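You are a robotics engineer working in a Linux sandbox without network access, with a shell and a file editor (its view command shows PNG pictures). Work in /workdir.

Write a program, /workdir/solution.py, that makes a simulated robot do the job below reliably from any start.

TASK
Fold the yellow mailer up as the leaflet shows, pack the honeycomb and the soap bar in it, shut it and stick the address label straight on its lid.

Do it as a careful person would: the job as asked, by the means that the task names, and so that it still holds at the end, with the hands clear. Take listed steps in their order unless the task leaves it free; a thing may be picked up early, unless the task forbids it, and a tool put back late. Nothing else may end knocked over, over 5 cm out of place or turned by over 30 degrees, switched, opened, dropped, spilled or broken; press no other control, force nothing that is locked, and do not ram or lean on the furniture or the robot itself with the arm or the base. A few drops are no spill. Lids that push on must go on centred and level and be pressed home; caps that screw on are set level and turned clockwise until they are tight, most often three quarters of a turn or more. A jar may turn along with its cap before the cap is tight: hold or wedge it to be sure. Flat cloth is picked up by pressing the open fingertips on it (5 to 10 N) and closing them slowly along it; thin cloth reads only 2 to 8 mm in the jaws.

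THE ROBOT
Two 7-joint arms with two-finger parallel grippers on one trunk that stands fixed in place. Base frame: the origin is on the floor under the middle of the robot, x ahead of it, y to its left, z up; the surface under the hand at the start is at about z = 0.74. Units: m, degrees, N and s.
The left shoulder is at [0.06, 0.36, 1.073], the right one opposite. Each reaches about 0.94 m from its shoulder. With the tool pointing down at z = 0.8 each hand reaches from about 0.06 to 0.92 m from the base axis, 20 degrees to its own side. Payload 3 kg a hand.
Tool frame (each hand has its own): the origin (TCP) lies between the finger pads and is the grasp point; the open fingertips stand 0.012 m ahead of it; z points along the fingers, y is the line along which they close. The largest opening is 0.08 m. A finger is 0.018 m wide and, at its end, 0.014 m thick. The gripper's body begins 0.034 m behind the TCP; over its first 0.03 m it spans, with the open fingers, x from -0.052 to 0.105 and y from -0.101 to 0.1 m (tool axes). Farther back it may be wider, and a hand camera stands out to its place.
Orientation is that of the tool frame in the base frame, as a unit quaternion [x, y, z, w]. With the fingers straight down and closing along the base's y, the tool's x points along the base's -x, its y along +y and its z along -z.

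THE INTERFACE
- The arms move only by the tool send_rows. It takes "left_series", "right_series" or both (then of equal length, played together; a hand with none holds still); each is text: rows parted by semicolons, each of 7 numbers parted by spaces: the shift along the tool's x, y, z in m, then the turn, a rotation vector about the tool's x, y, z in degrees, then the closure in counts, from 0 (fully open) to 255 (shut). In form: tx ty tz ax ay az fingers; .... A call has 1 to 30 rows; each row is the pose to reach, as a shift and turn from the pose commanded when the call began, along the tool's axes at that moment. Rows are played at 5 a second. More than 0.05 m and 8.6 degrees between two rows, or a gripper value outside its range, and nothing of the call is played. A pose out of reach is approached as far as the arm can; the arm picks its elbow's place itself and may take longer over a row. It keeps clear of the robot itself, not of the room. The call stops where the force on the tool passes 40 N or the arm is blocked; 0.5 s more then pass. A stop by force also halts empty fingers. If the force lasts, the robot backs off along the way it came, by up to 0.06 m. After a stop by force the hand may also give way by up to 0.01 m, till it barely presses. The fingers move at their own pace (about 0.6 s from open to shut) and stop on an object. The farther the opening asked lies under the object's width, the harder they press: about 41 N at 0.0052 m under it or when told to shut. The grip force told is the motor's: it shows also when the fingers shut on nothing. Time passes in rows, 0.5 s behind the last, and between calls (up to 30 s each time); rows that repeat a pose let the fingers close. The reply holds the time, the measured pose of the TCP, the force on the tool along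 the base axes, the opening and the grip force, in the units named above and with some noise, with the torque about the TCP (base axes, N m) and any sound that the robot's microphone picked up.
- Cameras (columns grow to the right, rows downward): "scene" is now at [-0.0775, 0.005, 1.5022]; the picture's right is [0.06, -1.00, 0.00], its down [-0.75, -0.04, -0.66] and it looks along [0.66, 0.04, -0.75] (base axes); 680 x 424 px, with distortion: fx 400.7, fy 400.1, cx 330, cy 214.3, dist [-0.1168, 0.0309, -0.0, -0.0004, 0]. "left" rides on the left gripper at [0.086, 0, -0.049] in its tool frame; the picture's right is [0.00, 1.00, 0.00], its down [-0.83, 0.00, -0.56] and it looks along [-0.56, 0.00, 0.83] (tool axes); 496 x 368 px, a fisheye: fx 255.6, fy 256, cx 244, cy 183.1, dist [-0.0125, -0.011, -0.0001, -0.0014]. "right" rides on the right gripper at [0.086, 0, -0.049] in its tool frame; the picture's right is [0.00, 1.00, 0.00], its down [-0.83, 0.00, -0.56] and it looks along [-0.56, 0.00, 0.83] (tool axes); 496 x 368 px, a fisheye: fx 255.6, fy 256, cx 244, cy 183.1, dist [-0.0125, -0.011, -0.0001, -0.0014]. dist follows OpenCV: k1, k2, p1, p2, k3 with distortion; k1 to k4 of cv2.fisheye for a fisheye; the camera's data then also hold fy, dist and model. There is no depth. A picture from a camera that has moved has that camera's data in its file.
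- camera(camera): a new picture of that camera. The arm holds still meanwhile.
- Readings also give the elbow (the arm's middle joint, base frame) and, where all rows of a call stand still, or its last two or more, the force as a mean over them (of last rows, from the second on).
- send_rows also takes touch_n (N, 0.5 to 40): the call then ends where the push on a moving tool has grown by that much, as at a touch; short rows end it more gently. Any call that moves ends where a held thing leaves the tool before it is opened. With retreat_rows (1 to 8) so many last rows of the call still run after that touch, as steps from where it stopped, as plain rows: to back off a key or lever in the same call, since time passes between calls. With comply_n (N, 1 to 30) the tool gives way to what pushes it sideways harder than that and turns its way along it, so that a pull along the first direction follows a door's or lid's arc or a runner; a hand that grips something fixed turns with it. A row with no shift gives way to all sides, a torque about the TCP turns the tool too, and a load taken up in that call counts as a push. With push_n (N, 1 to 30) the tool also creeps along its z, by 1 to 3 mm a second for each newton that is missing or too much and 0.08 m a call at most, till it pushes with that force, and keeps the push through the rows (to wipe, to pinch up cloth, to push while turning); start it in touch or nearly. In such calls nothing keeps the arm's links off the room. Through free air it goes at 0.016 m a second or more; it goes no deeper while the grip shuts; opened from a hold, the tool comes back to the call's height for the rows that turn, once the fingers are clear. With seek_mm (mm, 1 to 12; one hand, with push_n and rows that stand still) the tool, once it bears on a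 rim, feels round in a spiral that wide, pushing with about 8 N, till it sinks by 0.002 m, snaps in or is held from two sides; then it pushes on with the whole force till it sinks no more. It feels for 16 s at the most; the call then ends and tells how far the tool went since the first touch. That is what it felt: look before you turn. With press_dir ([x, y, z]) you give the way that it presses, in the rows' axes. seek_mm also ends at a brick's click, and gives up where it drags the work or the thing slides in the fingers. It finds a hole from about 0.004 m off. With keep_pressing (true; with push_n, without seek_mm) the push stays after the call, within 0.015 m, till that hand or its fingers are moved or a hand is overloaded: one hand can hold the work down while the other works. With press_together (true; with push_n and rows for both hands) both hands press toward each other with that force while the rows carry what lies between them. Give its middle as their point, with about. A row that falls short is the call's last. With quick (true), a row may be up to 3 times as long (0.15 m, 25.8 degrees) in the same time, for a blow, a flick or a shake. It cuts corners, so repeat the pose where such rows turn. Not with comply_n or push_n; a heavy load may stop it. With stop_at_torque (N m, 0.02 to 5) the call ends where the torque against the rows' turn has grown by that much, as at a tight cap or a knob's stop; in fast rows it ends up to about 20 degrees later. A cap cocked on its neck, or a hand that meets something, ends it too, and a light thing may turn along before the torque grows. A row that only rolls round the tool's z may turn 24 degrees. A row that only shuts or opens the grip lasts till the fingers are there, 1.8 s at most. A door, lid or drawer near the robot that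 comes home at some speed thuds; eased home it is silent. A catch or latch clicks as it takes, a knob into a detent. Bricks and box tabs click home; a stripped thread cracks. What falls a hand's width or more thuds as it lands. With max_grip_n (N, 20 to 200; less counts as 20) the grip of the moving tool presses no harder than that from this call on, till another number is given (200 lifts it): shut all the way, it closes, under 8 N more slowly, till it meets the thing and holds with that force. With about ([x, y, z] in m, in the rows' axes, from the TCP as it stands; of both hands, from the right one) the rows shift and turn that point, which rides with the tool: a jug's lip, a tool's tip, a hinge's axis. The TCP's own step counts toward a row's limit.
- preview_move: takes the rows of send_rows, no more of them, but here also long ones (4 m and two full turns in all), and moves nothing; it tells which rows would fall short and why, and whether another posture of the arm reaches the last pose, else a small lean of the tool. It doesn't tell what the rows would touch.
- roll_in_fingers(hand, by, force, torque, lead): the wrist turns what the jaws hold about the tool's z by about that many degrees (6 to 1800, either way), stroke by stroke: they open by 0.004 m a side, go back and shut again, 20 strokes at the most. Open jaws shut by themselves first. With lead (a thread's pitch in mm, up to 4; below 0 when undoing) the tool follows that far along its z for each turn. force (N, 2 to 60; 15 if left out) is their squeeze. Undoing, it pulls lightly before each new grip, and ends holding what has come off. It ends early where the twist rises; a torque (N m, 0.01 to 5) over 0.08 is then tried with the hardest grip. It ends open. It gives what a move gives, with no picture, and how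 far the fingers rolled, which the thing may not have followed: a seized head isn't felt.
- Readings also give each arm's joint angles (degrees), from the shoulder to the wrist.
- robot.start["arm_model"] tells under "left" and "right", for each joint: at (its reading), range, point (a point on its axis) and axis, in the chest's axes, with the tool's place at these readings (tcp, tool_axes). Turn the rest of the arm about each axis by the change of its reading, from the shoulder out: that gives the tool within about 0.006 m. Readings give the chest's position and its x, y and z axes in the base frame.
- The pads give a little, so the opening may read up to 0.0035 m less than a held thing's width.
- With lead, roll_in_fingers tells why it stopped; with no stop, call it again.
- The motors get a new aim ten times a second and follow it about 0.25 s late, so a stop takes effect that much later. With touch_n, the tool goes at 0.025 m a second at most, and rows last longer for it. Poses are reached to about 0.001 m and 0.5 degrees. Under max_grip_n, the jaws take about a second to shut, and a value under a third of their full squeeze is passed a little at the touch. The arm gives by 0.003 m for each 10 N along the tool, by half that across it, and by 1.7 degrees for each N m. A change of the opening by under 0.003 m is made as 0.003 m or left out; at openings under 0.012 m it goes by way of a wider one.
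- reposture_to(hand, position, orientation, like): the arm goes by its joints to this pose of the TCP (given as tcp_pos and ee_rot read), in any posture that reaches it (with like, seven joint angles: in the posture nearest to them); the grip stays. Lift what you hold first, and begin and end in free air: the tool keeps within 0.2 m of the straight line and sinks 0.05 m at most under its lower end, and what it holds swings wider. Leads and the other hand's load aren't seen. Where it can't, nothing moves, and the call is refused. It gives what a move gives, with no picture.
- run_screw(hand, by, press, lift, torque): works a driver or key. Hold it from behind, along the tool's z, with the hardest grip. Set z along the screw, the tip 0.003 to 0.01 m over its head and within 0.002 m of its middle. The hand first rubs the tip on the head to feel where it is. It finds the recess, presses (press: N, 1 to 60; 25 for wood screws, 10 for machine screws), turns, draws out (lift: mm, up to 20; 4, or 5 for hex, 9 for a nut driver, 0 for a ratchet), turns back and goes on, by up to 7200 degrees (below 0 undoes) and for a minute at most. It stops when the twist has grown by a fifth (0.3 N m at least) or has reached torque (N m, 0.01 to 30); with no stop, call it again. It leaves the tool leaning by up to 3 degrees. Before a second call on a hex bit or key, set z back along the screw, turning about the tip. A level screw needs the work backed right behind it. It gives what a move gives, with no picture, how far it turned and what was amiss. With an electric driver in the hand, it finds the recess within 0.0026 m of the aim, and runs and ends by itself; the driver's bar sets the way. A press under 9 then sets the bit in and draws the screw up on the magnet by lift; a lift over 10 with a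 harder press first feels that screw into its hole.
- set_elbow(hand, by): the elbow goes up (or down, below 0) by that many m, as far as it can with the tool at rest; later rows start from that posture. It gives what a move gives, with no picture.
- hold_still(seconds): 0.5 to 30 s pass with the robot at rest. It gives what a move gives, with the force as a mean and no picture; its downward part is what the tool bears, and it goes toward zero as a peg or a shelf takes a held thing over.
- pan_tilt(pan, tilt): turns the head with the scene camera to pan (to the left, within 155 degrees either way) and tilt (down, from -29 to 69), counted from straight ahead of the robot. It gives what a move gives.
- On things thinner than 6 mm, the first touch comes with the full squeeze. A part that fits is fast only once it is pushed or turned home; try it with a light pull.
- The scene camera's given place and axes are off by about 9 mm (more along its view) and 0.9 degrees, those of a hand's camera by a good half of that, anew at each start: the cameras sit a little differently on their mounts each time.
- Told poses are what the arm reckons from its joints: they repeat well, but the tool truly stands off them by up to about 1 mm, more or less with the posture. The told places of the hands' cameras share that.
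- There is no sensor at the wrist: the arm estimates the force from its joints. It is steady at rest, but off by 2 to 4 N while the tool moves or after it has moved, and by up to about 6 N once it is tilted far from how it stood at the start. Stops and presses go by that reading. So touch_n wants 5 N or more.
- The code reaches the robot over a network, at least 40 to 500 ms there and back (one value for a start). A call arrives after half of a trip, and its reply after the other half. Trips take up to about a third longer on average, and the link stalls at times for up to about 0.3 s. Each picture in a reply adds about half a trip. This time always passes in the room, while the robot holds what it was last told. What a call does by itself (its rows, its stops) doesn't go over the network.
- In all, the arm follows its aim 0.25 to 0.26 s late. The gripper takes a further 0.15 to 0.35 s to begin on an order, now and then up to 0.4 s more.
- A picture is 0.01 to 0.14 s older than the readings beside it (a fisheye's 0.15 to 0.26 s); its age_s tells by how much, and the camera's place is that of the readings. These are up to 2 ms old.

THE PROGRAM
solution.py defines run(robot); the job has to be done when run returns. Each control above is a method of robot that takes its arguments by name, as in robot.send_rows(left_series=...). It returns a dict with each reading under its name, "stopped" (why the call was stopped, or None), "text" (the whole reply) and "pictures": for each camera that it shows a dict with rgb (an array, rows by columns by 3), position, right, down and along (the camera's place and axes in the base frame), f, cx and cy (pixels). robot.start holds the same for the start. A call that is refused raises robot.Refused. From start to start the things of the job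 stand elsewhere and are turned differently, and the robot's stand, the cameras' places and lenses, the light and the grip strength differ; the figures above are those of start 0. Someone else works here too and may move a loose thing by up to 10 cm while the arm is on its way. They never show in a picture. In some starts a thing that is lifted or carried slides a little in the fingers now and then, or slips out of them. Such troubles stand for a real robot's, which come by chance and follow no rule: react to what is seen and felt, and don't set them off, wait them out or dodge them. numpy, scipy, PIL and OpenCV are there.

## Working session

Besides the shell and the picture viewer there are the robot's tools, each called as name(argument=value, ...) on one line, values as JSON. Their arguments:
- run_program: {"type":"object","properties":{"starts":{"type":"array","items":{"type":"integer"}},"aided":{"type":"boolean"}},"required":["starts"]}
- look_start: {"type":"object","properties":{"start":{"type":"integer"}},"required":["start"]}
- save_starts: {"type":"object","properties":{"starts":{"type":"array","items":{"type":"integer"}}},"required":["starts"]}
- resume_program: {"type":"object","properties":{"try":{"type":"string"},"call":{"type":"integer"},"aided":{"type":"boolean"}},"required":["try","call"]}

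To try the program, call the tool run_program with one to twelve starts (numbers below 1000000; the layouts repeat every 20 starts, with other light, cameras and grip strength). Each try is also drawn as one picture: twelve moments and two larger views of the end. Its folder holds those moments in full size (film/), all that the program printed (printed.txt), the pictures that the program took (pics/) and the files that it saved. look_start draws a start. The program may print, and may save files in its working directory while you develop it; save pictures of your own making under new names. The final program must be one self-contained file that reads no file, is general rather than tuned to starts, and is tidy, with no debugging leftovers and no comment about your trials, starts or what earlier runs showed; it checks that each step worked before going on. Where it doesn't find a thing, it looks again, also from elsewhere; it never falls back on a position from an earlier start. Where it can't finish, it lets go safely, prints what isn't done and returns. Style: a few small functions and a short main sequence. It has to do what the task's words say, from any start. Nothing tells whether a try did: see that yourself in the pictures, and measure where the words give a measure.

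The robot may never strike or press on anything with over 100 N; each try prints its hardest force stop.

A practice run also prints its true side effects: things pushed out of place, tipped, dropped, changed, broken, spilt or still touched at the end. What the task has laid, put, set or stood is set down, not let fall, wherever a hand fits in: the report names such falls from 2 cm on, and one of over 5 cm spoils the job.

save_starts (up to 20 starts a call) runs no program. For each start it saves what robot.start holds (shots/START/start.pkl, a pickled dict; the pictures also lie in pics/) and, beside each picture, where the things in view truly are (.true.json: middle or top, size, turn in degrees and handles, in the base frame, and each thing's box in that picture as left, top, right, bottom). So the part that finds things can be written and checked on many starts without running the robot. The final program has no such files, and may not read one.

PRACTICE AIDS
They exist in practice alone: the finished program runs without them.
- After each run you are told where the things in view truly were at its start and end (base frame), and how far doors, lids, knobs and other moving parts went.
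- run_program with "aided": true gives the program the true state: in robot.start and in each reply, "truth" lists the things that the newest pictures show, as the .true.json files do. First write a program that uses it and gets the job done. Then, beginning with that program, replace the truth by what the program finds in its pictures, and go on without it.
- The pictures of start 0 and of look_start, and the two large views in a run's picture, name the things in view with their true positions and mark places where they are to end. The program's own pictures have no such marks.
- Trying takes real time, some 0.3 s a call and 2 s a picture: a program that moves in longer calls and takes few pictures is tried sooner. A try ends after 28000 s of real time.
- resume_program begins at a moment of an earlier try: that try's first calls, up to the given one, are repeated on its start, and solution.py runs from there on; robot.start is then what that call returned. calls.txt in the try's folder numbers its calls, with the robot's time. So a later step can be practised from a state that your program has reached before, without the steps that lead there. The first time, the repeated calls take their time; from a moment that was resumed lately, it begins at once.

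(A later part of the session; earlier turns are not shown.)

View /workdir/pics/all.png

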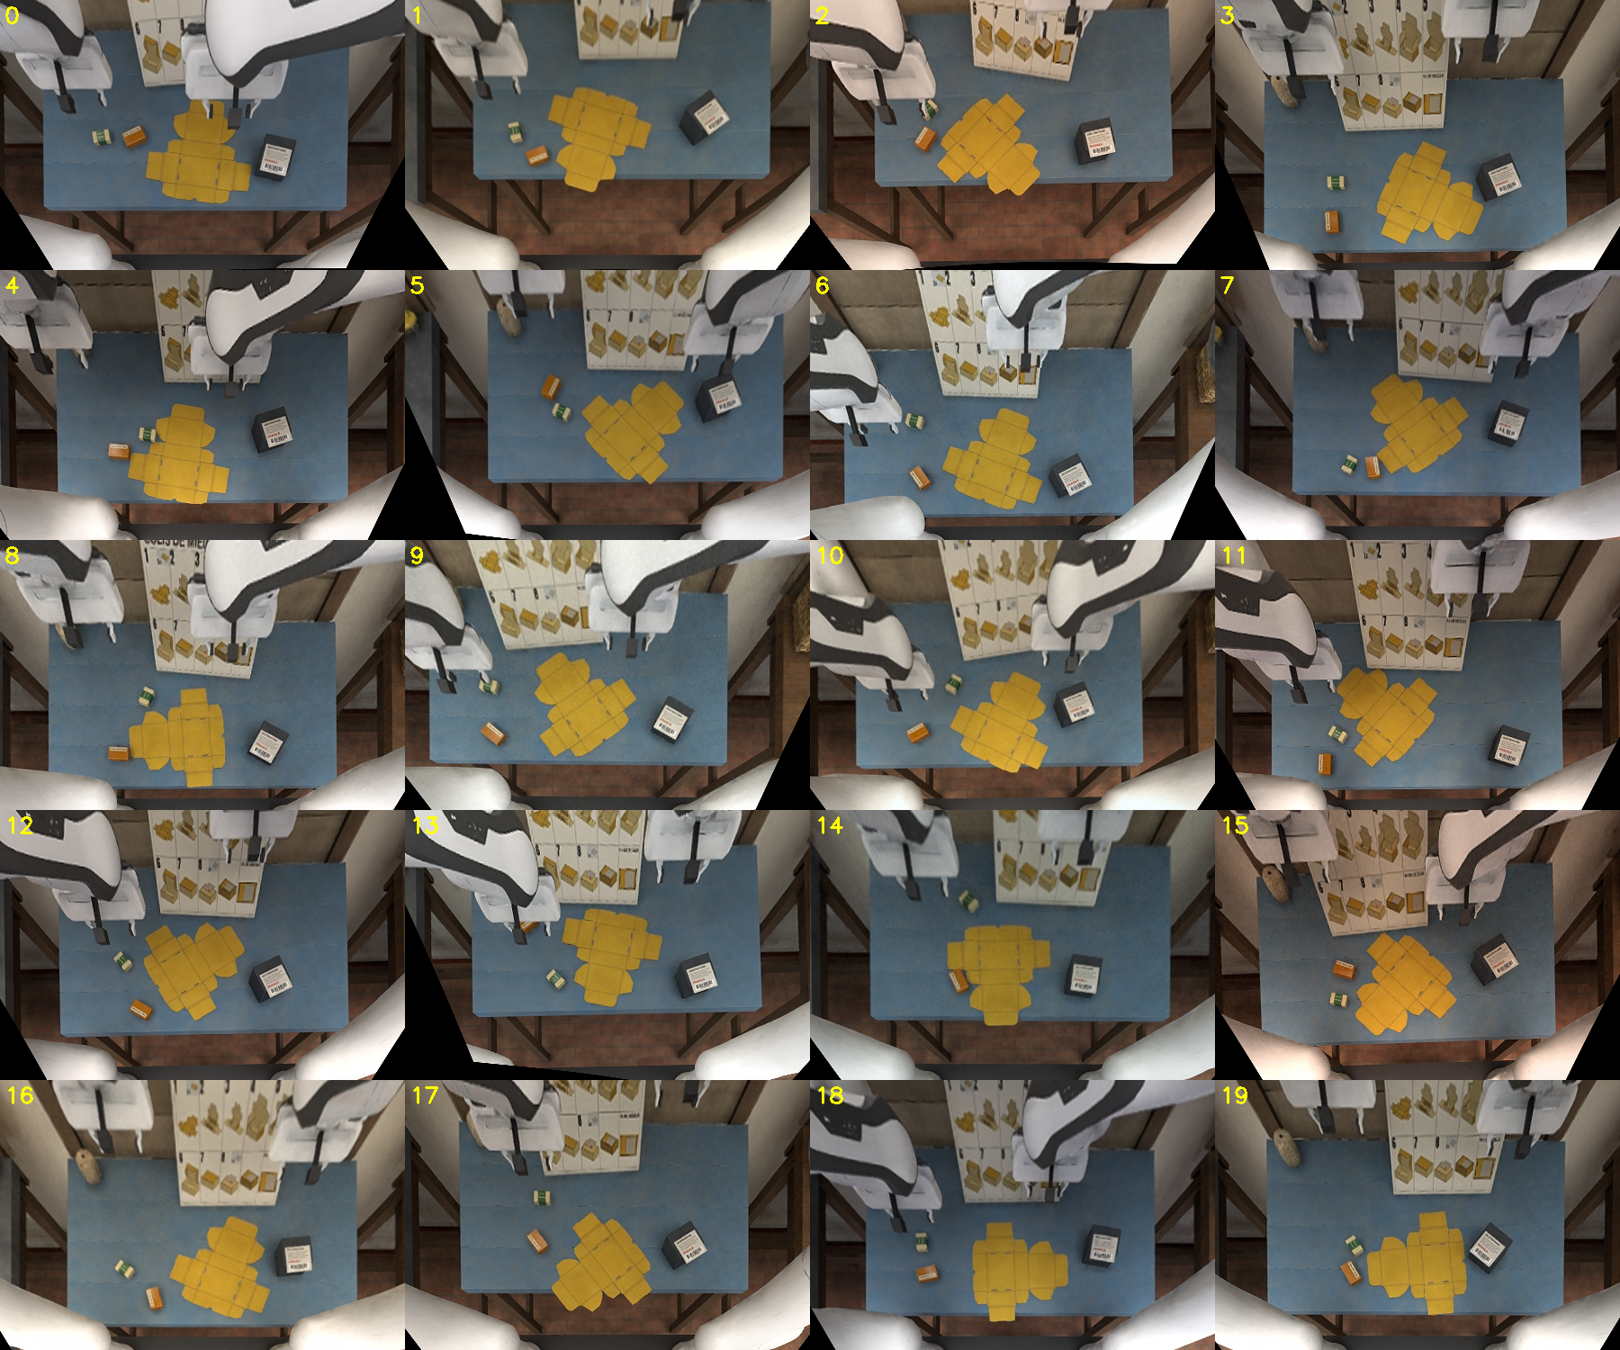

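```bash
cd /workdir; ls dev; cat dev/lib0.py dev/lib1.py
```

```text
e1.py
e10.py
e11.py
e12.py
e13.py
e14.py
e15.py
e16.py
e17.py
e18.py
e19.py
e2.py
e20.py
e21.py
e22.py
e23.py
e3.py
e4.py
e5.py
e6.py
e7.py
e8.py
e9.py
g1.py
g2.py
g3.py
g4.py
g5.py
g6.py
g7.py
geo.py
lib0.py
lib1.py
lib2.py
lib3.py
v1.py
vis0.py
import numpy as np, json, time, os, sys
from scipy.spatial.transform import Rotation as Rot, Slerp
import cv2
np.set_printoptions(precision=4, suppress=True, linewidth=160)

def unit(v):
    v=np.asarray(v,float); return v/np.linalg.norm(v)
def frame(z, y):
    z=unit(z); y=np.asarray(y,float); y=unit(y-z*(y@z)); return np.column_stack([np.cross(y,z),y,z])
def rot(axis,deg): return Rot.from_rotvec(unit(axis)*np.radians(deg)).as_matrix()
DOWN=frame([0,0,-1],[0,1,0])

class Bot:
    def __init__(s, robot):
        s.r=robot; s.last=robot.start; s.cmd={}; s.grip={}
        for h in ('left','right'):
            s.sync(h); s.grip[h]=int(np.clip(round(255*(1-s.last[h+'_opening']/0.08)),0,255))
    def pose(s,h):
        return np.array(s.last[h+'_tcp_pos']), Rot.from_quat(s.last[h+'_ee_rot']).as_matrix()
    def sync(s,h): s.cmd[h]=s.pose(h)
    def interp(s,h,ways,step,astep):
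        p,R=s.cmd[h]; out=[]; g=s.grip[h]
        for w in ways:
            q,Q=np.asarray(w[0],float),w[1]
            if len(w)>2: g=w[2]
            rv=Rot.from_matrix(R.T@Q).as_rotvec()
            n=max(1,int(np.ceil(max(np.linalg.norm(q-p)/step,np.degrees(np.linalg.norm(rv))/astep))))
            for i in range(1,n+1): out.append((p+(q-p)*i/n,R@Rot.from_rotvec(rv*i/n).as_matrix(),g))
            p,R=q,Q
        return out
    def text(s,h,rows):
        p,R=s.cmd[h]
        return '; '.join(' '.join('%.5f'%v for v in np.r_[R.T@(q-p),Rot.from_matrix(R.T@Q).as_rotvec(degrees=True)])+' %d'%g for q,Q,g in rows)
    def go(s,step=0.04,astep=8,left=None,right=None,**kw):
        P={h:s.interp(h,w,step,astep) for h,w in (('left',left),('right',right)) if w}
        n=max(len(v) for v in P.values())
        for h in P: P[h]+= [P[h][-1]]*(n-len(P[h]))
        for i in range(0,n,20):
            a={h+'_series':s.text(h,P[h][i:i+20]) for h in P}
            s.last=s.r.send_rows(**a,**kw)
            for h in P:
                q,Q,g=P[h][min(n,i+20)-1]; s.cmd[h]=(q,Q); s.grip[h]=g
            if s.last['stopped']:
                for h in ('left','right'): s.sync(h)
                break
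            if 'short by' in s.last['text']:
                for h in ('left','right'):
                    if h+' hand out of reach' in s.last['text']: s.sync(h)
                break
        return s.last
TIP=0.012
JQ=[]
SHORT={'front wall':'F','back wall':'B','left front ear':'lfe','right front ear':'rfe','left back ear':'lbe','right back ear':'rbe','left outer wall':'Lo','left wall top':'Lt','left inner wall':'Li','right outer wall':'Ro','right wall top':'Rt','right inner wall':'Ri','lid':'lid','left lid wing':'lw','right lid wing':'rw','tuck flap':'tuck'}
def truth(r): return {t['name']:t for t in r.get('truth',[])}
def tstr(r):
    T=truth(r); s=' '.join('%s=%.0f'%(v,T['yellow mailer '+k]['now']) for k,v in SHORT.items() if 'yellow mailer '+k in T and abs(T['yellow mailer '+k]['now'])>=0.5)
    m=T.get('yellow mailer')
    if m: s+=' | %s y%.0f t%.0f'%(m['centre'],m['yaw'],m['tilt'])
    return s
class Box:
    def __init__(s,x,y,yaw,z=0.74):
        s.o=np.array([x,y,z]); s.R=rot([0,0,1],yaw); s.yaw=yaw
    def p(s,u,v,w): return s.o+s.R@np.array([u,v,w])/1000
    def inv(s,p): return s.R.T@(np.asarray(p)-s.o)*1000
    def tip(s,uvw,z=(0,0,-1),y=(1,0,0),g=None):
        R=s.R@frame(z,y); p=s.p(*uvw)-R[:,2]*TIP
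        return (p,R) if g is None else (p,R,g)
def true_box(r):
    T=truth(r); m=T['yellow mailer']; yaw=m['yaw']; c=np.array(m['centre'])
    a=T.get('yellow mailer left outer wall'); b=T.get('yellow mailer right outer wall')
    if a and b:
        d=np.array(b['pivot'])-np.array(a['pivot']); y2=np.degrees(np.arctan2(d[1],d[0])); y2=yaw+(y2-yaw+180)%360-180
        yaw=np.clip(y2,yaw-.5,yaw+.5); c=(c+np.array(a['pivot'])+np.array(b['pivot']))/3
    return Box(c[0],c[1],yaw)
def show(b,B,tag,hands=('left','right')):
    r=b.last; s='%-8s t%.0f '%(tag,r['t'])
    for h in hands:
        p,R=b.pose(h); s+='%s%s F%s '%(h[0],np.round(B.inv(p+R[:,2]*TIP),1).tolist(),np.round(B.R.T@np.array(r[h+'_contact_force']),1).tolist())
    print(s,tstr(r))
    ex=[l for l in r['text'].split('\n') if not any(l.startswith(k) for k in ('t:','left_','right_','chest','head','left joints allow','right joints allow'))]
    if ex: print('      !',' / '.join(ex)[:400])
def lean(az,deg):
    """tool z for a hand that leans by deg toward azimuth az (box frame)"""
    a,d=np.radians(az),np.radians(deg); return (-np.sin(d)*np.cos(a),-np.sin(d)*np.sin(a),-np.cos(d))
def show2(b,B,tag,h):
    r=b.last; p,R=b.pose(h); e=Rot.from_matrix(R@b.cmd[h][1].T).as_rotvec(degrees=True)
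    print('   ',tag,h,'rot err',np.round(B.R.T@e,2).tolist(),'pos err',np.round(B.R.T@(p-b.cmd[h][0])*1000,1).tolist(),'M',np.round(B.R.T@np.array(r[h+'_moment']),2).tolist(),'q',r[h+'_joint angles'])
def sind(a): return np.sin(np.radians(a))
def cosd(a): return np.cos(np.radians(a))
def hand(az,lam,cam=0):
    """tool axes in the box frame: leaning lam toward azimuth az, camera turned cam from that side"""
    d=np.array([cosd(az),sind(az),0]); z=np.array(lean(az,lam)); x=d*cosd(lam)-np.array([0,0,1])*sind(lam)
    x=rot(-z,cam)@x
    return np.column_stack([x,np.cross(z,x),z])
def at(B,pt,H,off=(0,0,12),g=None):
    R=B.R@H; p=B.p(*pt)-R@np.array(off)/1000
    return (p,R) if g is None else (p,R,g)
def where(b,B,h,off=(0,0,12)):
    p,R=b.pose(h); return B.inv(p+R@np.array(off)/1000)
def sh(b,B,tag):
    r=b.last; s='%-7s'%tag
    for h in ('left','right'):
        p,R=b.pose(h); s+=' %s e%s F%s'%(h[0],np.round(B.R.T@(p-b.cmd[h][0])*1000).astype(int).tolist(),np.round(B.R.T@np.array(r[h+'_contact_force'])).astype(int).tolist())
    print(s.replace(', ',','),tstr(r))
    if JQ: print('      q',*[np.round(r[h+'_joint angles']).astype(int).tolist() for h in JQ])
    ex=[l for l in r['text'].split('\n') if not any(l.startswith(k) for k in ('t:','left_','right_','chest','head','left joints allow','right joints allow','stops so far'))]
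    if ex: print('      !',' / '.join(ex)[:300])

def tilt(E,lam=0): return rot((1,0,0),90-E)@hand(0,lam)
def ang(b,n): return truth(b.last)['yellow mailer '+n]['now']
def wall(s,E,lam=0): return rot((1,0,0),90-E)@hand(0 if s>0 else 180,lam)
def look(b):
    b.last=dict(b.last,truth=b.r.camera(camera='scene')['truth']); return true_box(b.last)
def edge(Bk,F,push=0):
    e=np.array([61.5-123*cosd(Bk)-62*cosd(Bk+F),123*sind(Bk)+62*sind(Bk+F)]); return e+push*unit(np.array([61.5,0])-e)
def repost(b,h,p,R,like):
    b.last=b.r.reposture_to(hand=h,position=[float(x) for x in p],orientation=[float(x) for x in Rot.from_matrix(R).as_quat()],like=like); b.sync(h)
def home(b):
    for h,s in (('left',1),('right',-1)): repost(b,h,(0.5,0.4*s,1.0),rot((0,0,1),-90)@hand(90+90*s,0),[-104,54,106,140,-54,72,-55])
```

```bash
cd /workdir; cat dev/lib2.py dev/lib3.py; cat dev/geo.py
```

```text
def lag(b,h): return b.pose(h)[0]-b.cmd[h][0]
def feel(b,h,goal,n=5):
    """move toward goal till something stops the hand; True if it did"""
    d=unit(goal[0]-b.cmd[h][0])
    for _ in range(4):
        b.go(step=0.002,touch_n=n,**{h:[goal]})
        if not b.last['stopped']: return False
        p=b.pose(h)[0]; k=(p-goal[0])@d+0.002
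        b.go(**{h:[(goal[0]+d*k,goal[1])]*2})
        if -lag(b,h)@d>0.001: return True
    return False
HH=hand(0,22); LOW=(9,0,12); GU=-30
def lift_front(b,B):
    hv=190
    def lp(v,w,E=87,g=None,o=80): return at(B,(GU,v,w),wall(-1,E),(0,-o/2,12),g)
    def pt(t):
        v,w=edge(39*t,14*t**.5,P+t); return lp(v,W+w,np.interp(t,[0,.3,1],[87,74,66]))
    def cmd(): return B.inv(b.cmd['left'][0]+b.cmd['left'][1]@[0,-0.04,0.012])
    b.go(right=[at(B,(GU,hv,150),HH,LOW,255),at(B,(GU,hv,12),HH,LOW)],left=[lp(-128,150,87,0),lp(-128,4)])
    for _ in range(3):
        creep(b,'left',lp(-128,-6))
        W=where(b,B,'left',(0,-40,12))[2]+0.3
        b.go(step=0.003,right=[at(B,(GU,hv,-5),HH,LOW)],left=[lp(-128,W+1),lp(-125,W+.5),lp(-123,W)])
        creep(b,'left',lp(-108,W),0.002,0.0042); P=cmd()[1]+123.5
        b.go(step=0.012,left=[pt(x) for x in (.01,.04,.1,.2,.3)]); sh(b,B,'catch W%.1f P%.1f'%(W,P))
        if (B.R.T@lag(b,'left'))[1]<-0.002: break
        b.go(left=[lp(-130,35),lp(-128,4)])
    b.go(step=0.012,left=[pt(x) for x in np.linspace(.3,1,11)[1:]]); sh(b,B,'lift')
    b.go(step=0.02,left=[pt(x) for x in (.85,.7,.55,.4)]+[lp(-135,35,62),lp(-135,11,58),lp(-116,11,58)]); sh(b,B,'back')
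    creep(b,'left',lp(-88,11,58),0.003); v=cmd()[1]; sh(b,B,'under %.0f'%v)
    b.go(step=0.008,left=[lp(v+2,27,58)])
    b.go(step=0.008,right=[at(B,(GU,hv,8),HH,LOW)])
    b.go(left=[lp(v+2,27,58,255*(1-o/80)) for o in (64,48,32,20,10,0,0,0,0)]); sh(b,B,'grip'); print(b.last['left_opening'],b.last['left_finger_force'])
    b.go(right=[at(B,(GU,hv,60),HH,LOW)])
    return b.last['left_opening']>0.001
def gp(B,s,be,E,g=None,dr=0): return at(B,(GU,61.5-(123-dr)*cosd(be)-s*cosd(E),1.5+(123-dr)*sind(be)+s*sind(E)),wall(-1,E),(0,0,0),g)
def fold_back(b,B):
    b.go(step=0.02,left=[gp(B,58,0,60)])
    creep(b,'left',gp(B,35,0,60),0.002); sh(b,B,'touch')
    s=(where(b,B,'left',(0,0,0))[2]-0.7)/sind(60); print('s',s)
    b.go(left=[gp(B,s,0,60)],right=[at(B,(45,200,60),HH,LOW),at(B,(45,200,12),HH,LOW)])
    b.go(step=0.004,right=[at(B,(45,200,-4),HH,LOW)]); sh(b,B,'hold')
    def EE(x): return 60+x*.4
    b0=0
    for be in (30,60,80,100):
        b.go(step=0.01,left=[gp(B,s,x,EE(x),dr=3) for x in range(b0+5,be+1,5)]); sh(b,B,'b%d'%be); b0=be
        if 'short by' in b.last['text']: return
    b.go(right=[at(B,(45,200,30),HH,LOW),at(B,(200,200,100),HH,LOW),at(B,(330,100,220),HH,LOW)]); sh(b,B,'free')
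    for be in (115,130,145,155):
        b.go(step=0.01,left=[gp(B,s,x,EE(x),dr=4) for x in range(b0+5,be+1,5)]); sh(b,B,'b%d'%be); b0=be
        if b.last['stopped']: break
    b.go(step=0.01,left=[gp(B,s,x,EE(x),dr=1) for x in range(b0-5,84,-5)]); sh(b,B,'back')
    b.go(step=0.01,left=[gp(B,s,x,56+x*.42) for x in range(80,-1,-5)]); sh(b,B,'down')
    b.go(left=[gp(B,s,0,x) for x in range(60,91,5)]); sh(b,B,'up')
    return s
def creep(b,h,goal,step=0.0015,give=0.002):
    p=b.cmd[h][0]; d=unit(goal[0]-p); n=int(np.ceil(np.linalg.norm(goal[0]-p)/step))
    for i in range(1,n+1):
        b.go(**{h:[(p+(goal[0]-p)*i/n,goal[1])]})
        if -lag(b,h)@d>give or b.last['stopped']: return True
    return False
def hold_pose(B,s,E=90,roll=0,g=None,d=44,back=0):
    """hand s (+1 right) on the front wall; the box rolled onto its far side crease by roll"""
    Q=rot((0,1,0),-s*roll); o=np.array([-s*88.5,0,1.5]); H=Q@wall(s,E,25)
    return at(B,o+Q@(np.array([s*55,-61.5-d*cosd(E),1.5+d*sind(E)])-o),H,(0,0,back),g)
def ear_pose(B,s,a,back,wallang=90,r=40,h=42,lam=30,az=0):
    """shut fingertip of hand s against an ear folded to a"""
    k=np.hypot(9*sind(a),14*cosd(a))+3
    x=85+r*cosd(a)+k*sind(a); t=r*sind(a)-k*cosd(a)
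    v=61.5+h*cosd(wallang)-t*sind(wallang); w=1.5+h*sind(wallang)+t*cosd(wallang)
    return at(B,(s*x,v if back else -v,w),hand(az if s>0 else 180-az,lam),(0,0,12))
def mir(s,az,lam,cam=0): return hand(az if s>0 else 180-az,lam,cam*s)
def earpt(s,a,back,wa,r,h,t=0):
    x=85+r*cosd(a)+t*sind(a); n=r*sind(a)-t*cosd(a)
    v=61.5+h*cosd(wa)-n*sind(wa); w=1.5+h*sind(wa)+n*cosd(wa)
    return np.array([s*x,v if back else -v,w])
def ear_tip(B,s,a,back,wa,r,h,H,dw=0):
    p=earpt(s,a,back,wa,r,h); n=earpt(s,a,back,wa,r,h,1)-p
    c=np.array([[x,y,0] for x in(-9,9) for y in(-14,14)])@H.T
    return at(B,p+n*(1.5-(c@n).min())+[0,0,dw],H,g=255)
H2=hand(45,30)
def swing_back(b,B,s,top=135):
    def EE(x): return 60+x*.4
    b.go(step=0.01,left=[gp(B,s,x,EE(x),dr=3) for x in range(5,106,5)]); sh(b,B,'b105')
    b.go(right=[at(B,(55,210,30),H2,LOW),at(B,(200,210,100),H2,LOW),at(B,(330,100,220),HH,LOW)]); sh(b,B,'free')
    b.go(step=0.01,left=[gp(B,s,x,EE(x),dr=4) for x in range(110,top+1,5)]); sh(b,B,'top')
    b.go(step=0.01,left=[gp(B,s,x,EE(x),dr=1) for x in range(top-5,84,-5)]+[gp(B,s,x,56+x*.42) for x in range(80,-1,-5)]); sh(b,B,'down')
def still(b,t): b.last=b.r.hold_still(seconds=t)
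def front_ear(b,B,s,wa,top=115):
    h='right' if s>0 else 'left'; H=mir(s,-20,28,0)
    def e(a,dw=0,r=42): return ear_tip(B,s,a,False,wa,r,42,H,dw)
    b.go(**{h:[at(B,(s*200,-110,140),H,g=255),at(B,(s*175,-110,40),H),e(-15)]})
    b.go(step=0.01,**{h:[e(a) for a in range(-5,top+1,10)]}); still(b,4); sh(b,B,'fe')
    b.go(step=0.015,**{h:[e(a) for a in range(top-10,40,-10)]+[e(40,90)]}); sh(b,B,'fe off')
def back_ear(b,B,s,wa,top=115):
    h='right' if s>0 else 'left'
    def e(a,dw=0,r=48): return ear_tip(B,s,a,True,wa,r,38,mir(s,-38,np.interp(a,[0,110],[37,28]),-35),dw)
    p,R,g=e(-12); d=B.R@np.array([s*0.04,0,0])
    b.go(**{h:[(p+d+[0,0,0.08],R),(p+d,R)]}); b.go(step=0.01,**{h:[(p,R)]}); sh(b,B,'be in')
    b.go(step=0.01,**{h:[e(a,0,np.interp(a,[0,60],[48,42])) for a in range(-5,56,10)]}); sh(b,B,'be55')
    b.go(step=0.01,**{h:[e(a,0,42) for a in range(65,top+1,10)]}); still(b,4); sh(b,B,'be')
    b.go(step=0.015,**{h:[e(a,0,42) for a in range(top-10,40,-10)]+[(e(45,0,42)[0]+d*.5+[0,0,0.09],R)]}); sh(b,B,'be off')
import copy
def rolled(B,s,roll,piv=.1515):
    """box frame after side s has been raised by roll about the other side's crease"""
    C=copy.copy(B); Q=rot((0,1,0),-s*roll); o=np.array([-s*piv,0,0]); C.R=B.R@Q; C.o=B.o+B.R@(o-Q@o); return C
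def peek(b,cam): b.last=dict(b.last,truth=b.r.camera(camera=cam)['truth'])
def fgrip(B,s,u,E,g=None,lam=25,d=42,up=0): return at(B,(u,-61.5-d*cosd(E),1.5+d*sind(E)+up),wall(s,E,lam),(0,0,0),g)
def mom(b,B,h): return np.round(B.R.T@np.array(b.last[h+'_moment']),2).tolist()
def d2(a): return np.array([cosd(a),sind(a)])
def jaws(B,s,pin,pout,v,cam=1):
    """open hand with its two pads' tip corners at (u,w) pin and pout; camera toward the front"""
    y=np.array([s*(pout[0]-pin[0]),0,pout[1]-pin[1]]); o=np.linalg.norm(y); y/=o
    z=np.array([y[2]*s,0,-y[0]*s]); x=np.array([0,-cam,0.]); m=(np.array(pin)+pout)/2
    return at(B,(s*m[0],v,m[1]),np.column_stack([x,np.cross(z,x),z]),(0,0,12),int(np.clip(255*(1-o/80),0,255)))
def roll_pts(psi,tho=90):
    ell=np.interp(psi,[200,250],[44,38])
    T=np.array([88.5,1.5])+63*d2(tho)+7*d2((tho+psi)/2); c=T+ell*d2(psi)+1.5*d2(psi-90)
    tilt=np.interp(psi,[150,180,230,270],[28,22,8,0])
    if psi<180+tilt*-1: c=c+14*d2(-tilt)
    o=60 if psi<=150 else (90.5-c[0])/cosd(tilt)+np.interp(psi,[150,170],[16,0])
    return c,c+o*d2(-tilt)
"""offline clearance model; lengths mm, box frame"""
import pickle, numpy as np, cv2
from scipy.spatial import cKDTree
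from scipy.optimize import least_squares
exec(open('/workdir/dev/lib0.py').read()); exec(open('/workdir/dev/lib1.py').read())
AM=pickle.load(open('/workdir/shots/0/start.pkl','rb'))['arm_model']
CH=np.array([0,0,1.073])
def joints(h):
    m=AM[h]; return [{k:m[k][i] for k in ('at','range','point','axis')} for i in range(7)]
def fk(h,q):
    R=np.eye(3); t=np.zeros(3); T=[]
    for j,a in zip(joints(h),q):
        ax=R@np.array(j['axis']); pt=R@np.array(j['point'])+t
        Q=rot(ax,a-j['at']); R=Q@R; t=Q@(t-pt)+pt; T.append((pt+CH,ax))
    m=AM[h]; return R@np.array(m['tcp'])+t+CH, R@np.array(m['tool_axes']).T, T
SW={'left':42,'right':48}
def swivel(h,T):
    S=T[1][0].copy(); S=T[0][0]+T[0][1]*((T[1][0]-T[0][0])@T[0][1])
    t=np.linalg.lstsq(np.c_[T[4][1],-T[5][1]],T[5][0]-T[4][0],rcond=None)[0]; W=T[4][0]+T[4][1]*t[0]
    d=unit(W-S); n=T[3][1]; out=unit(np.cross([0,0,1],d))*(1 if h=='left' else -1); up=unit(np.array([0,0,1])-d*d[2])
    e=unit(np.cross(n,d)); e=e*np.sign(e@(T[3][0]-S-n*(n@(T[3][0]-S))))
    return np.degrees(np.arctan2(e@out,e@up))
def ik(h,p,R,q0=None):
    J=joints(h); lo=np.array([j['range'][0] for j in J]); hi=np.array([j['range'][1] for j in J])
    def f(q):
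        a,A,T=fk(h,q); return np.r_[(a-p)*1000,Rot.from_matrix(A@R.T).as_rotvec(degrees=True)*3,(swivel(h,T)-SW[h])*0.05]
    best=None
    for s0 in ([q0] if q0 is not None else [np.array([-30,55,60,125,-50,60,a]) for a in (-60,30,-150)]):
        s=least_squares(f,np.clip(s0,lo+4,hi-4),bounds=(lo+3,hi-3),max_nfev=60)
        if best is None or s.cost<best.cost: best=s
        if s.cost<0.01: break
    return best.x,np.linalg.norm(best.fun[:6])
def hull(lo,hi,z0,z1,d=5):
    """surface points of a frustum with rectangles lo=(x0,x1,y0,y1) at z0 and hi at z1"""
    P=[]; n=max(2,int(abs(z1-z0)/d)+1)
    for i,t in enumerate(np.linspace(0,1,n)):
        x0,x1,y0,y1=np.array(lo)*(1-t)+np.array(hi)*t
        X,Y=np.meshgrid(np.linspace(x0,x1,max(2,int(abs(x1-x0)/d)+1)),np.linspace(y0,y1,max(2,int(abs(y1-y0)/d)+1)))
        m=np.ones(X.shape,bool)
        if 0<i<n-1: m[1:-1,1:-1]=False
        P.append(np.c_[X[m],Y[m],np.full(m.sum(),z0+(z1-z0)*t)])
    return np.vstack(P)
def cyl(a,b,r,d=8):
    a,b=np.array(a,float),np.array(b,float); F=frame(b-a,np.array([.31,.57,.76])); P=[]
    for t in np.linspace(0,1,max(2,int(np.linalg.norm(b-a)/d))):
        for rr in ([r] if 0<t<1 else np.arange(r,1,-d)):
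            th=np.linspace(0,6.283,max(4,int(6.283*rr/d))); P.append(a+(b-a)*t+rr*(np.outer(np.cos(th),F[:,0])+np.outer(np.sin(th),F[:,1])))
    return np.vstack(P)
RIG={'body':hull((-18,18,-100,100),(-28,28,-100,100),-34,-100),'conn':hull((-52,-28,-14,14),(-52,-28,-14,14),-42,-80),
     'cam':np.vstack([hull((75,105,-12,12),(75,105,-12,12),-45,-80),cyl((25,0,-90),(90,0,-75),7,5)]),
     'l7':np.vstack([cyl((0,0,-100),(0,0,-160),44),cyl((0,40,-125),(0,90,-125),20)])}
def handpts(o):
    f=[hull((-9,9,s*o/2,s*(o/2+14)),(-10,10,s*o/2,s*(o/2+26)),12,-20,2) for s in (1,-1)]+[hull((-10,10,s*o/2,s*(o/2+26)),(-10,10,s*o/2,s*(o/2+26)),-20,-34,4) for s in (1,-1)]
    return dict(RIG,fin=np.vstack(f))
def armpts(B,h,pose,o):
    p,R=pose[:2]; q,err=ik(h,p,R); _,_,T=fk(h,q)
    out={k:(p*1000+v@R.T) for k,v in handpts(o).items()}
    def meet(a,b):
        s=np.linalg.lstsq(np.c_[a[1],-b[1]],b[0]-a[0],rcond=None)[0]; return (a[0]+a[1]*s[0])*1000
    W=meet(T[4],T[5]); a6=T[5][1]; a5=T[4][1]; z=R[:,2]; top=p*1000-207*z
    a6=a6*SG[h]; a5=a5*np.sign(a5@(W-T[3][0]*1000))
    out['l6']=np.vstack([cyl(W-45*a6,W+40*a6,48),cyl(top+50*z,top-75*z,44)])
    out['l5']=np.vstack([cyl(W+40*a6,W+125*a6,48),cyl(W+90*a6,W+80*a6-150*a5,32),cyl(W+30*a6-160*a5,W-330*a5,58)])
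    return {k:(v-B.o*1000)@B.R for k,v in out.items()},q,err
SG={h:-np.sign(fk(h,[0,0,0,120,0,60,0])[2][5][1][1]) for h in ('left','right')}; SG['right']*=-1
def poly(P,d=2.5):
    P=np.array(P,float); lo,hi=P.min(0),P.max(0); X,Y=np.meshgrid(np.arange(lo[0],hi[0]+.1,d),np.arange(lo[1],hi[1]+.1,d)); G=np.c_[X.ravel(),Y.ravel()]
    G=G[[cv2.pointPolygonTest(P.astype(np.float32),(float(a),float(b)),False)>=0 for a,b in G]]
    E=np.vstack([np.linspace(a,b,int(np.linalg.norm(b-a)/1.5)+2) for a,b in zip(P,np.roll(P,1,0))]); G=np.vstack([G,E])
    return np.c_[G,np.full(len(G),1.5)]
def rect(u0,u1,v0,v1): return poly([(u0,v0),(u1,v0),(u1,v1),(u0,v1)])
PAN={'base':(None,None,None,rect(-88.5,88.5,-61.5,61.5)),'F':('base',(0,-61.5),(-1,0),rect(-85,85,-123.5,-61.5)),'B':('base',(0,61.5),(1,0),rect(-85,85,61.5,124)),
     'lid':('B',(0,124),(1,0),rect(-77,77,124,244)),'tuck':('lid',(0,244),(1,0),poly([(-72,244),(72,244),(72,287),(60,299),(-60,299),(-72,287)]))}
for s,n,N in ((1,'r','R'),(-1,'l','L')):
    m=lambda P:poly([(s*a,b) for a,b in P])
    PAN[n+'fe']=('F',(s*85,0),(0,-s),m([(85,-65),(142,-65),(142,-105),(117,-119),(85,-120)]))
    PAN[n+'be']=('B',(s*85,0),(0,-s),m([(85,65),(142,65),(142,106),(117,120),(85,121)]))
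    PAN[n+'w']=('lid',(s*77,0),(0,-s),m([(77,126),(100,137),(118,157),(131,178),(131,218),(77,236)]))
    PAN[N+'o']=('base',(s*88.5,0),(0,-s),m([(88.5,-62.5),(151.5,-62.5),(151.5,62.5),(88.5,62.5)]))
    PAN[N+'t']=(N+'o',(s*151.5,0),(0,-s),m([(151.5,-59),(158.5,-59),(158.5,59),(151.5,59)]))
    PAN[N+'i']=(N+'t',(s*158.5,0),(0,-s),m([(158.5,-58.5),(219,-56),(219,56),(158.5,58.5)]))
def place(n,P,A):
    P=np.asarray(P,float)
    while PAN[n][0]:
        par,o,ax,_=PAN[n]; o=np.array([*o,1.5]); P=(P-o)@rot((*ax,0),A.get(n,0)).T+o; n=par
    return P
def card(A): return {n:place(n,PAN[n][3],A) for n in PAN}
def gap(a,b): return cKDTree(b).query(a,distance_upper_bound=60)[0].min()
SHOWQ=False
def report(tag,B,A,left=None,right=None,lim=8,alim=45):
    C=card(A) if A is not None else {}; S={}; s=tag+':'
    for h,x in (('left',left),('right',right)):
        if x is None: continue
        S[h],q,err=armpts(B,h,x[0],x[1])
        if SHOWQ: s+=' %s%s'%(h[0],str(np.round(q).astype(int).tolist()).replace(' ',''))
        if err>2: s+=' %s UNREACH %.0f q%s'%(h[0],err,np.round(q).astype(int).tolist())
        for k,v in S[h].items():
            if v[:,2].min()<lim: s+=' %s.%s/table %.0f'%(h[0],k,v[:,2].min())
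            for n,c in C.items():
                g=gap(c,v)-1.5
                if g<lim: s+=' %s.%s/%s %.0f'%(h[0],k,n,g)
    if len(S)==2:
        L=sorted((gap(a,b),k,m) for k,a in S['left'].items() for m,b in S['right'].items())
        s+=' | '+' '.join('%s-%s %.0f'%(k,m,g) for g,k,m in L[:2] if g<alim)
    print(s); return C,S
def draw(C,S,path):
    im=np.full((520,1560,3),255,np.uint8)
    for i,(ex,ey,oy) in enumerate((((1,0,0),(0,1,0),260),((1,0,0),(0,0,1),480),((0,1,0),(0,0,1),480))):
        ez=np.cross(ex,ey); P=[];K=[]
        for n,c in C.items(): P.append(c); K.append(np.tile((0,170+hash(n)%70,230),(len(c),1)))
        for h in S:
            for k,v in S[h].items(): P.append(v); K.append(np.tile((200,60,0) if h=='left' else (0,0,190),(len(v),1))*(1 if k in('fin','body','l6') else .55))
        P=np.vstack(P);K=np.vstack(K);o=np.argsort(P@ez); P,K=P[o],K[o]
        x=(P@ex*.8+260).astype(int); y=(oy-P@ey*.8).astype(int); m=(x>=0)&(x<519)&(y>=0)&(y<519)
        for dx,dy in((0,0),(1,0),(0,1)): im[y[m]+dy,x[m]+520*i+dx]=K[m]
    cv2.imwrite(path,im)
```

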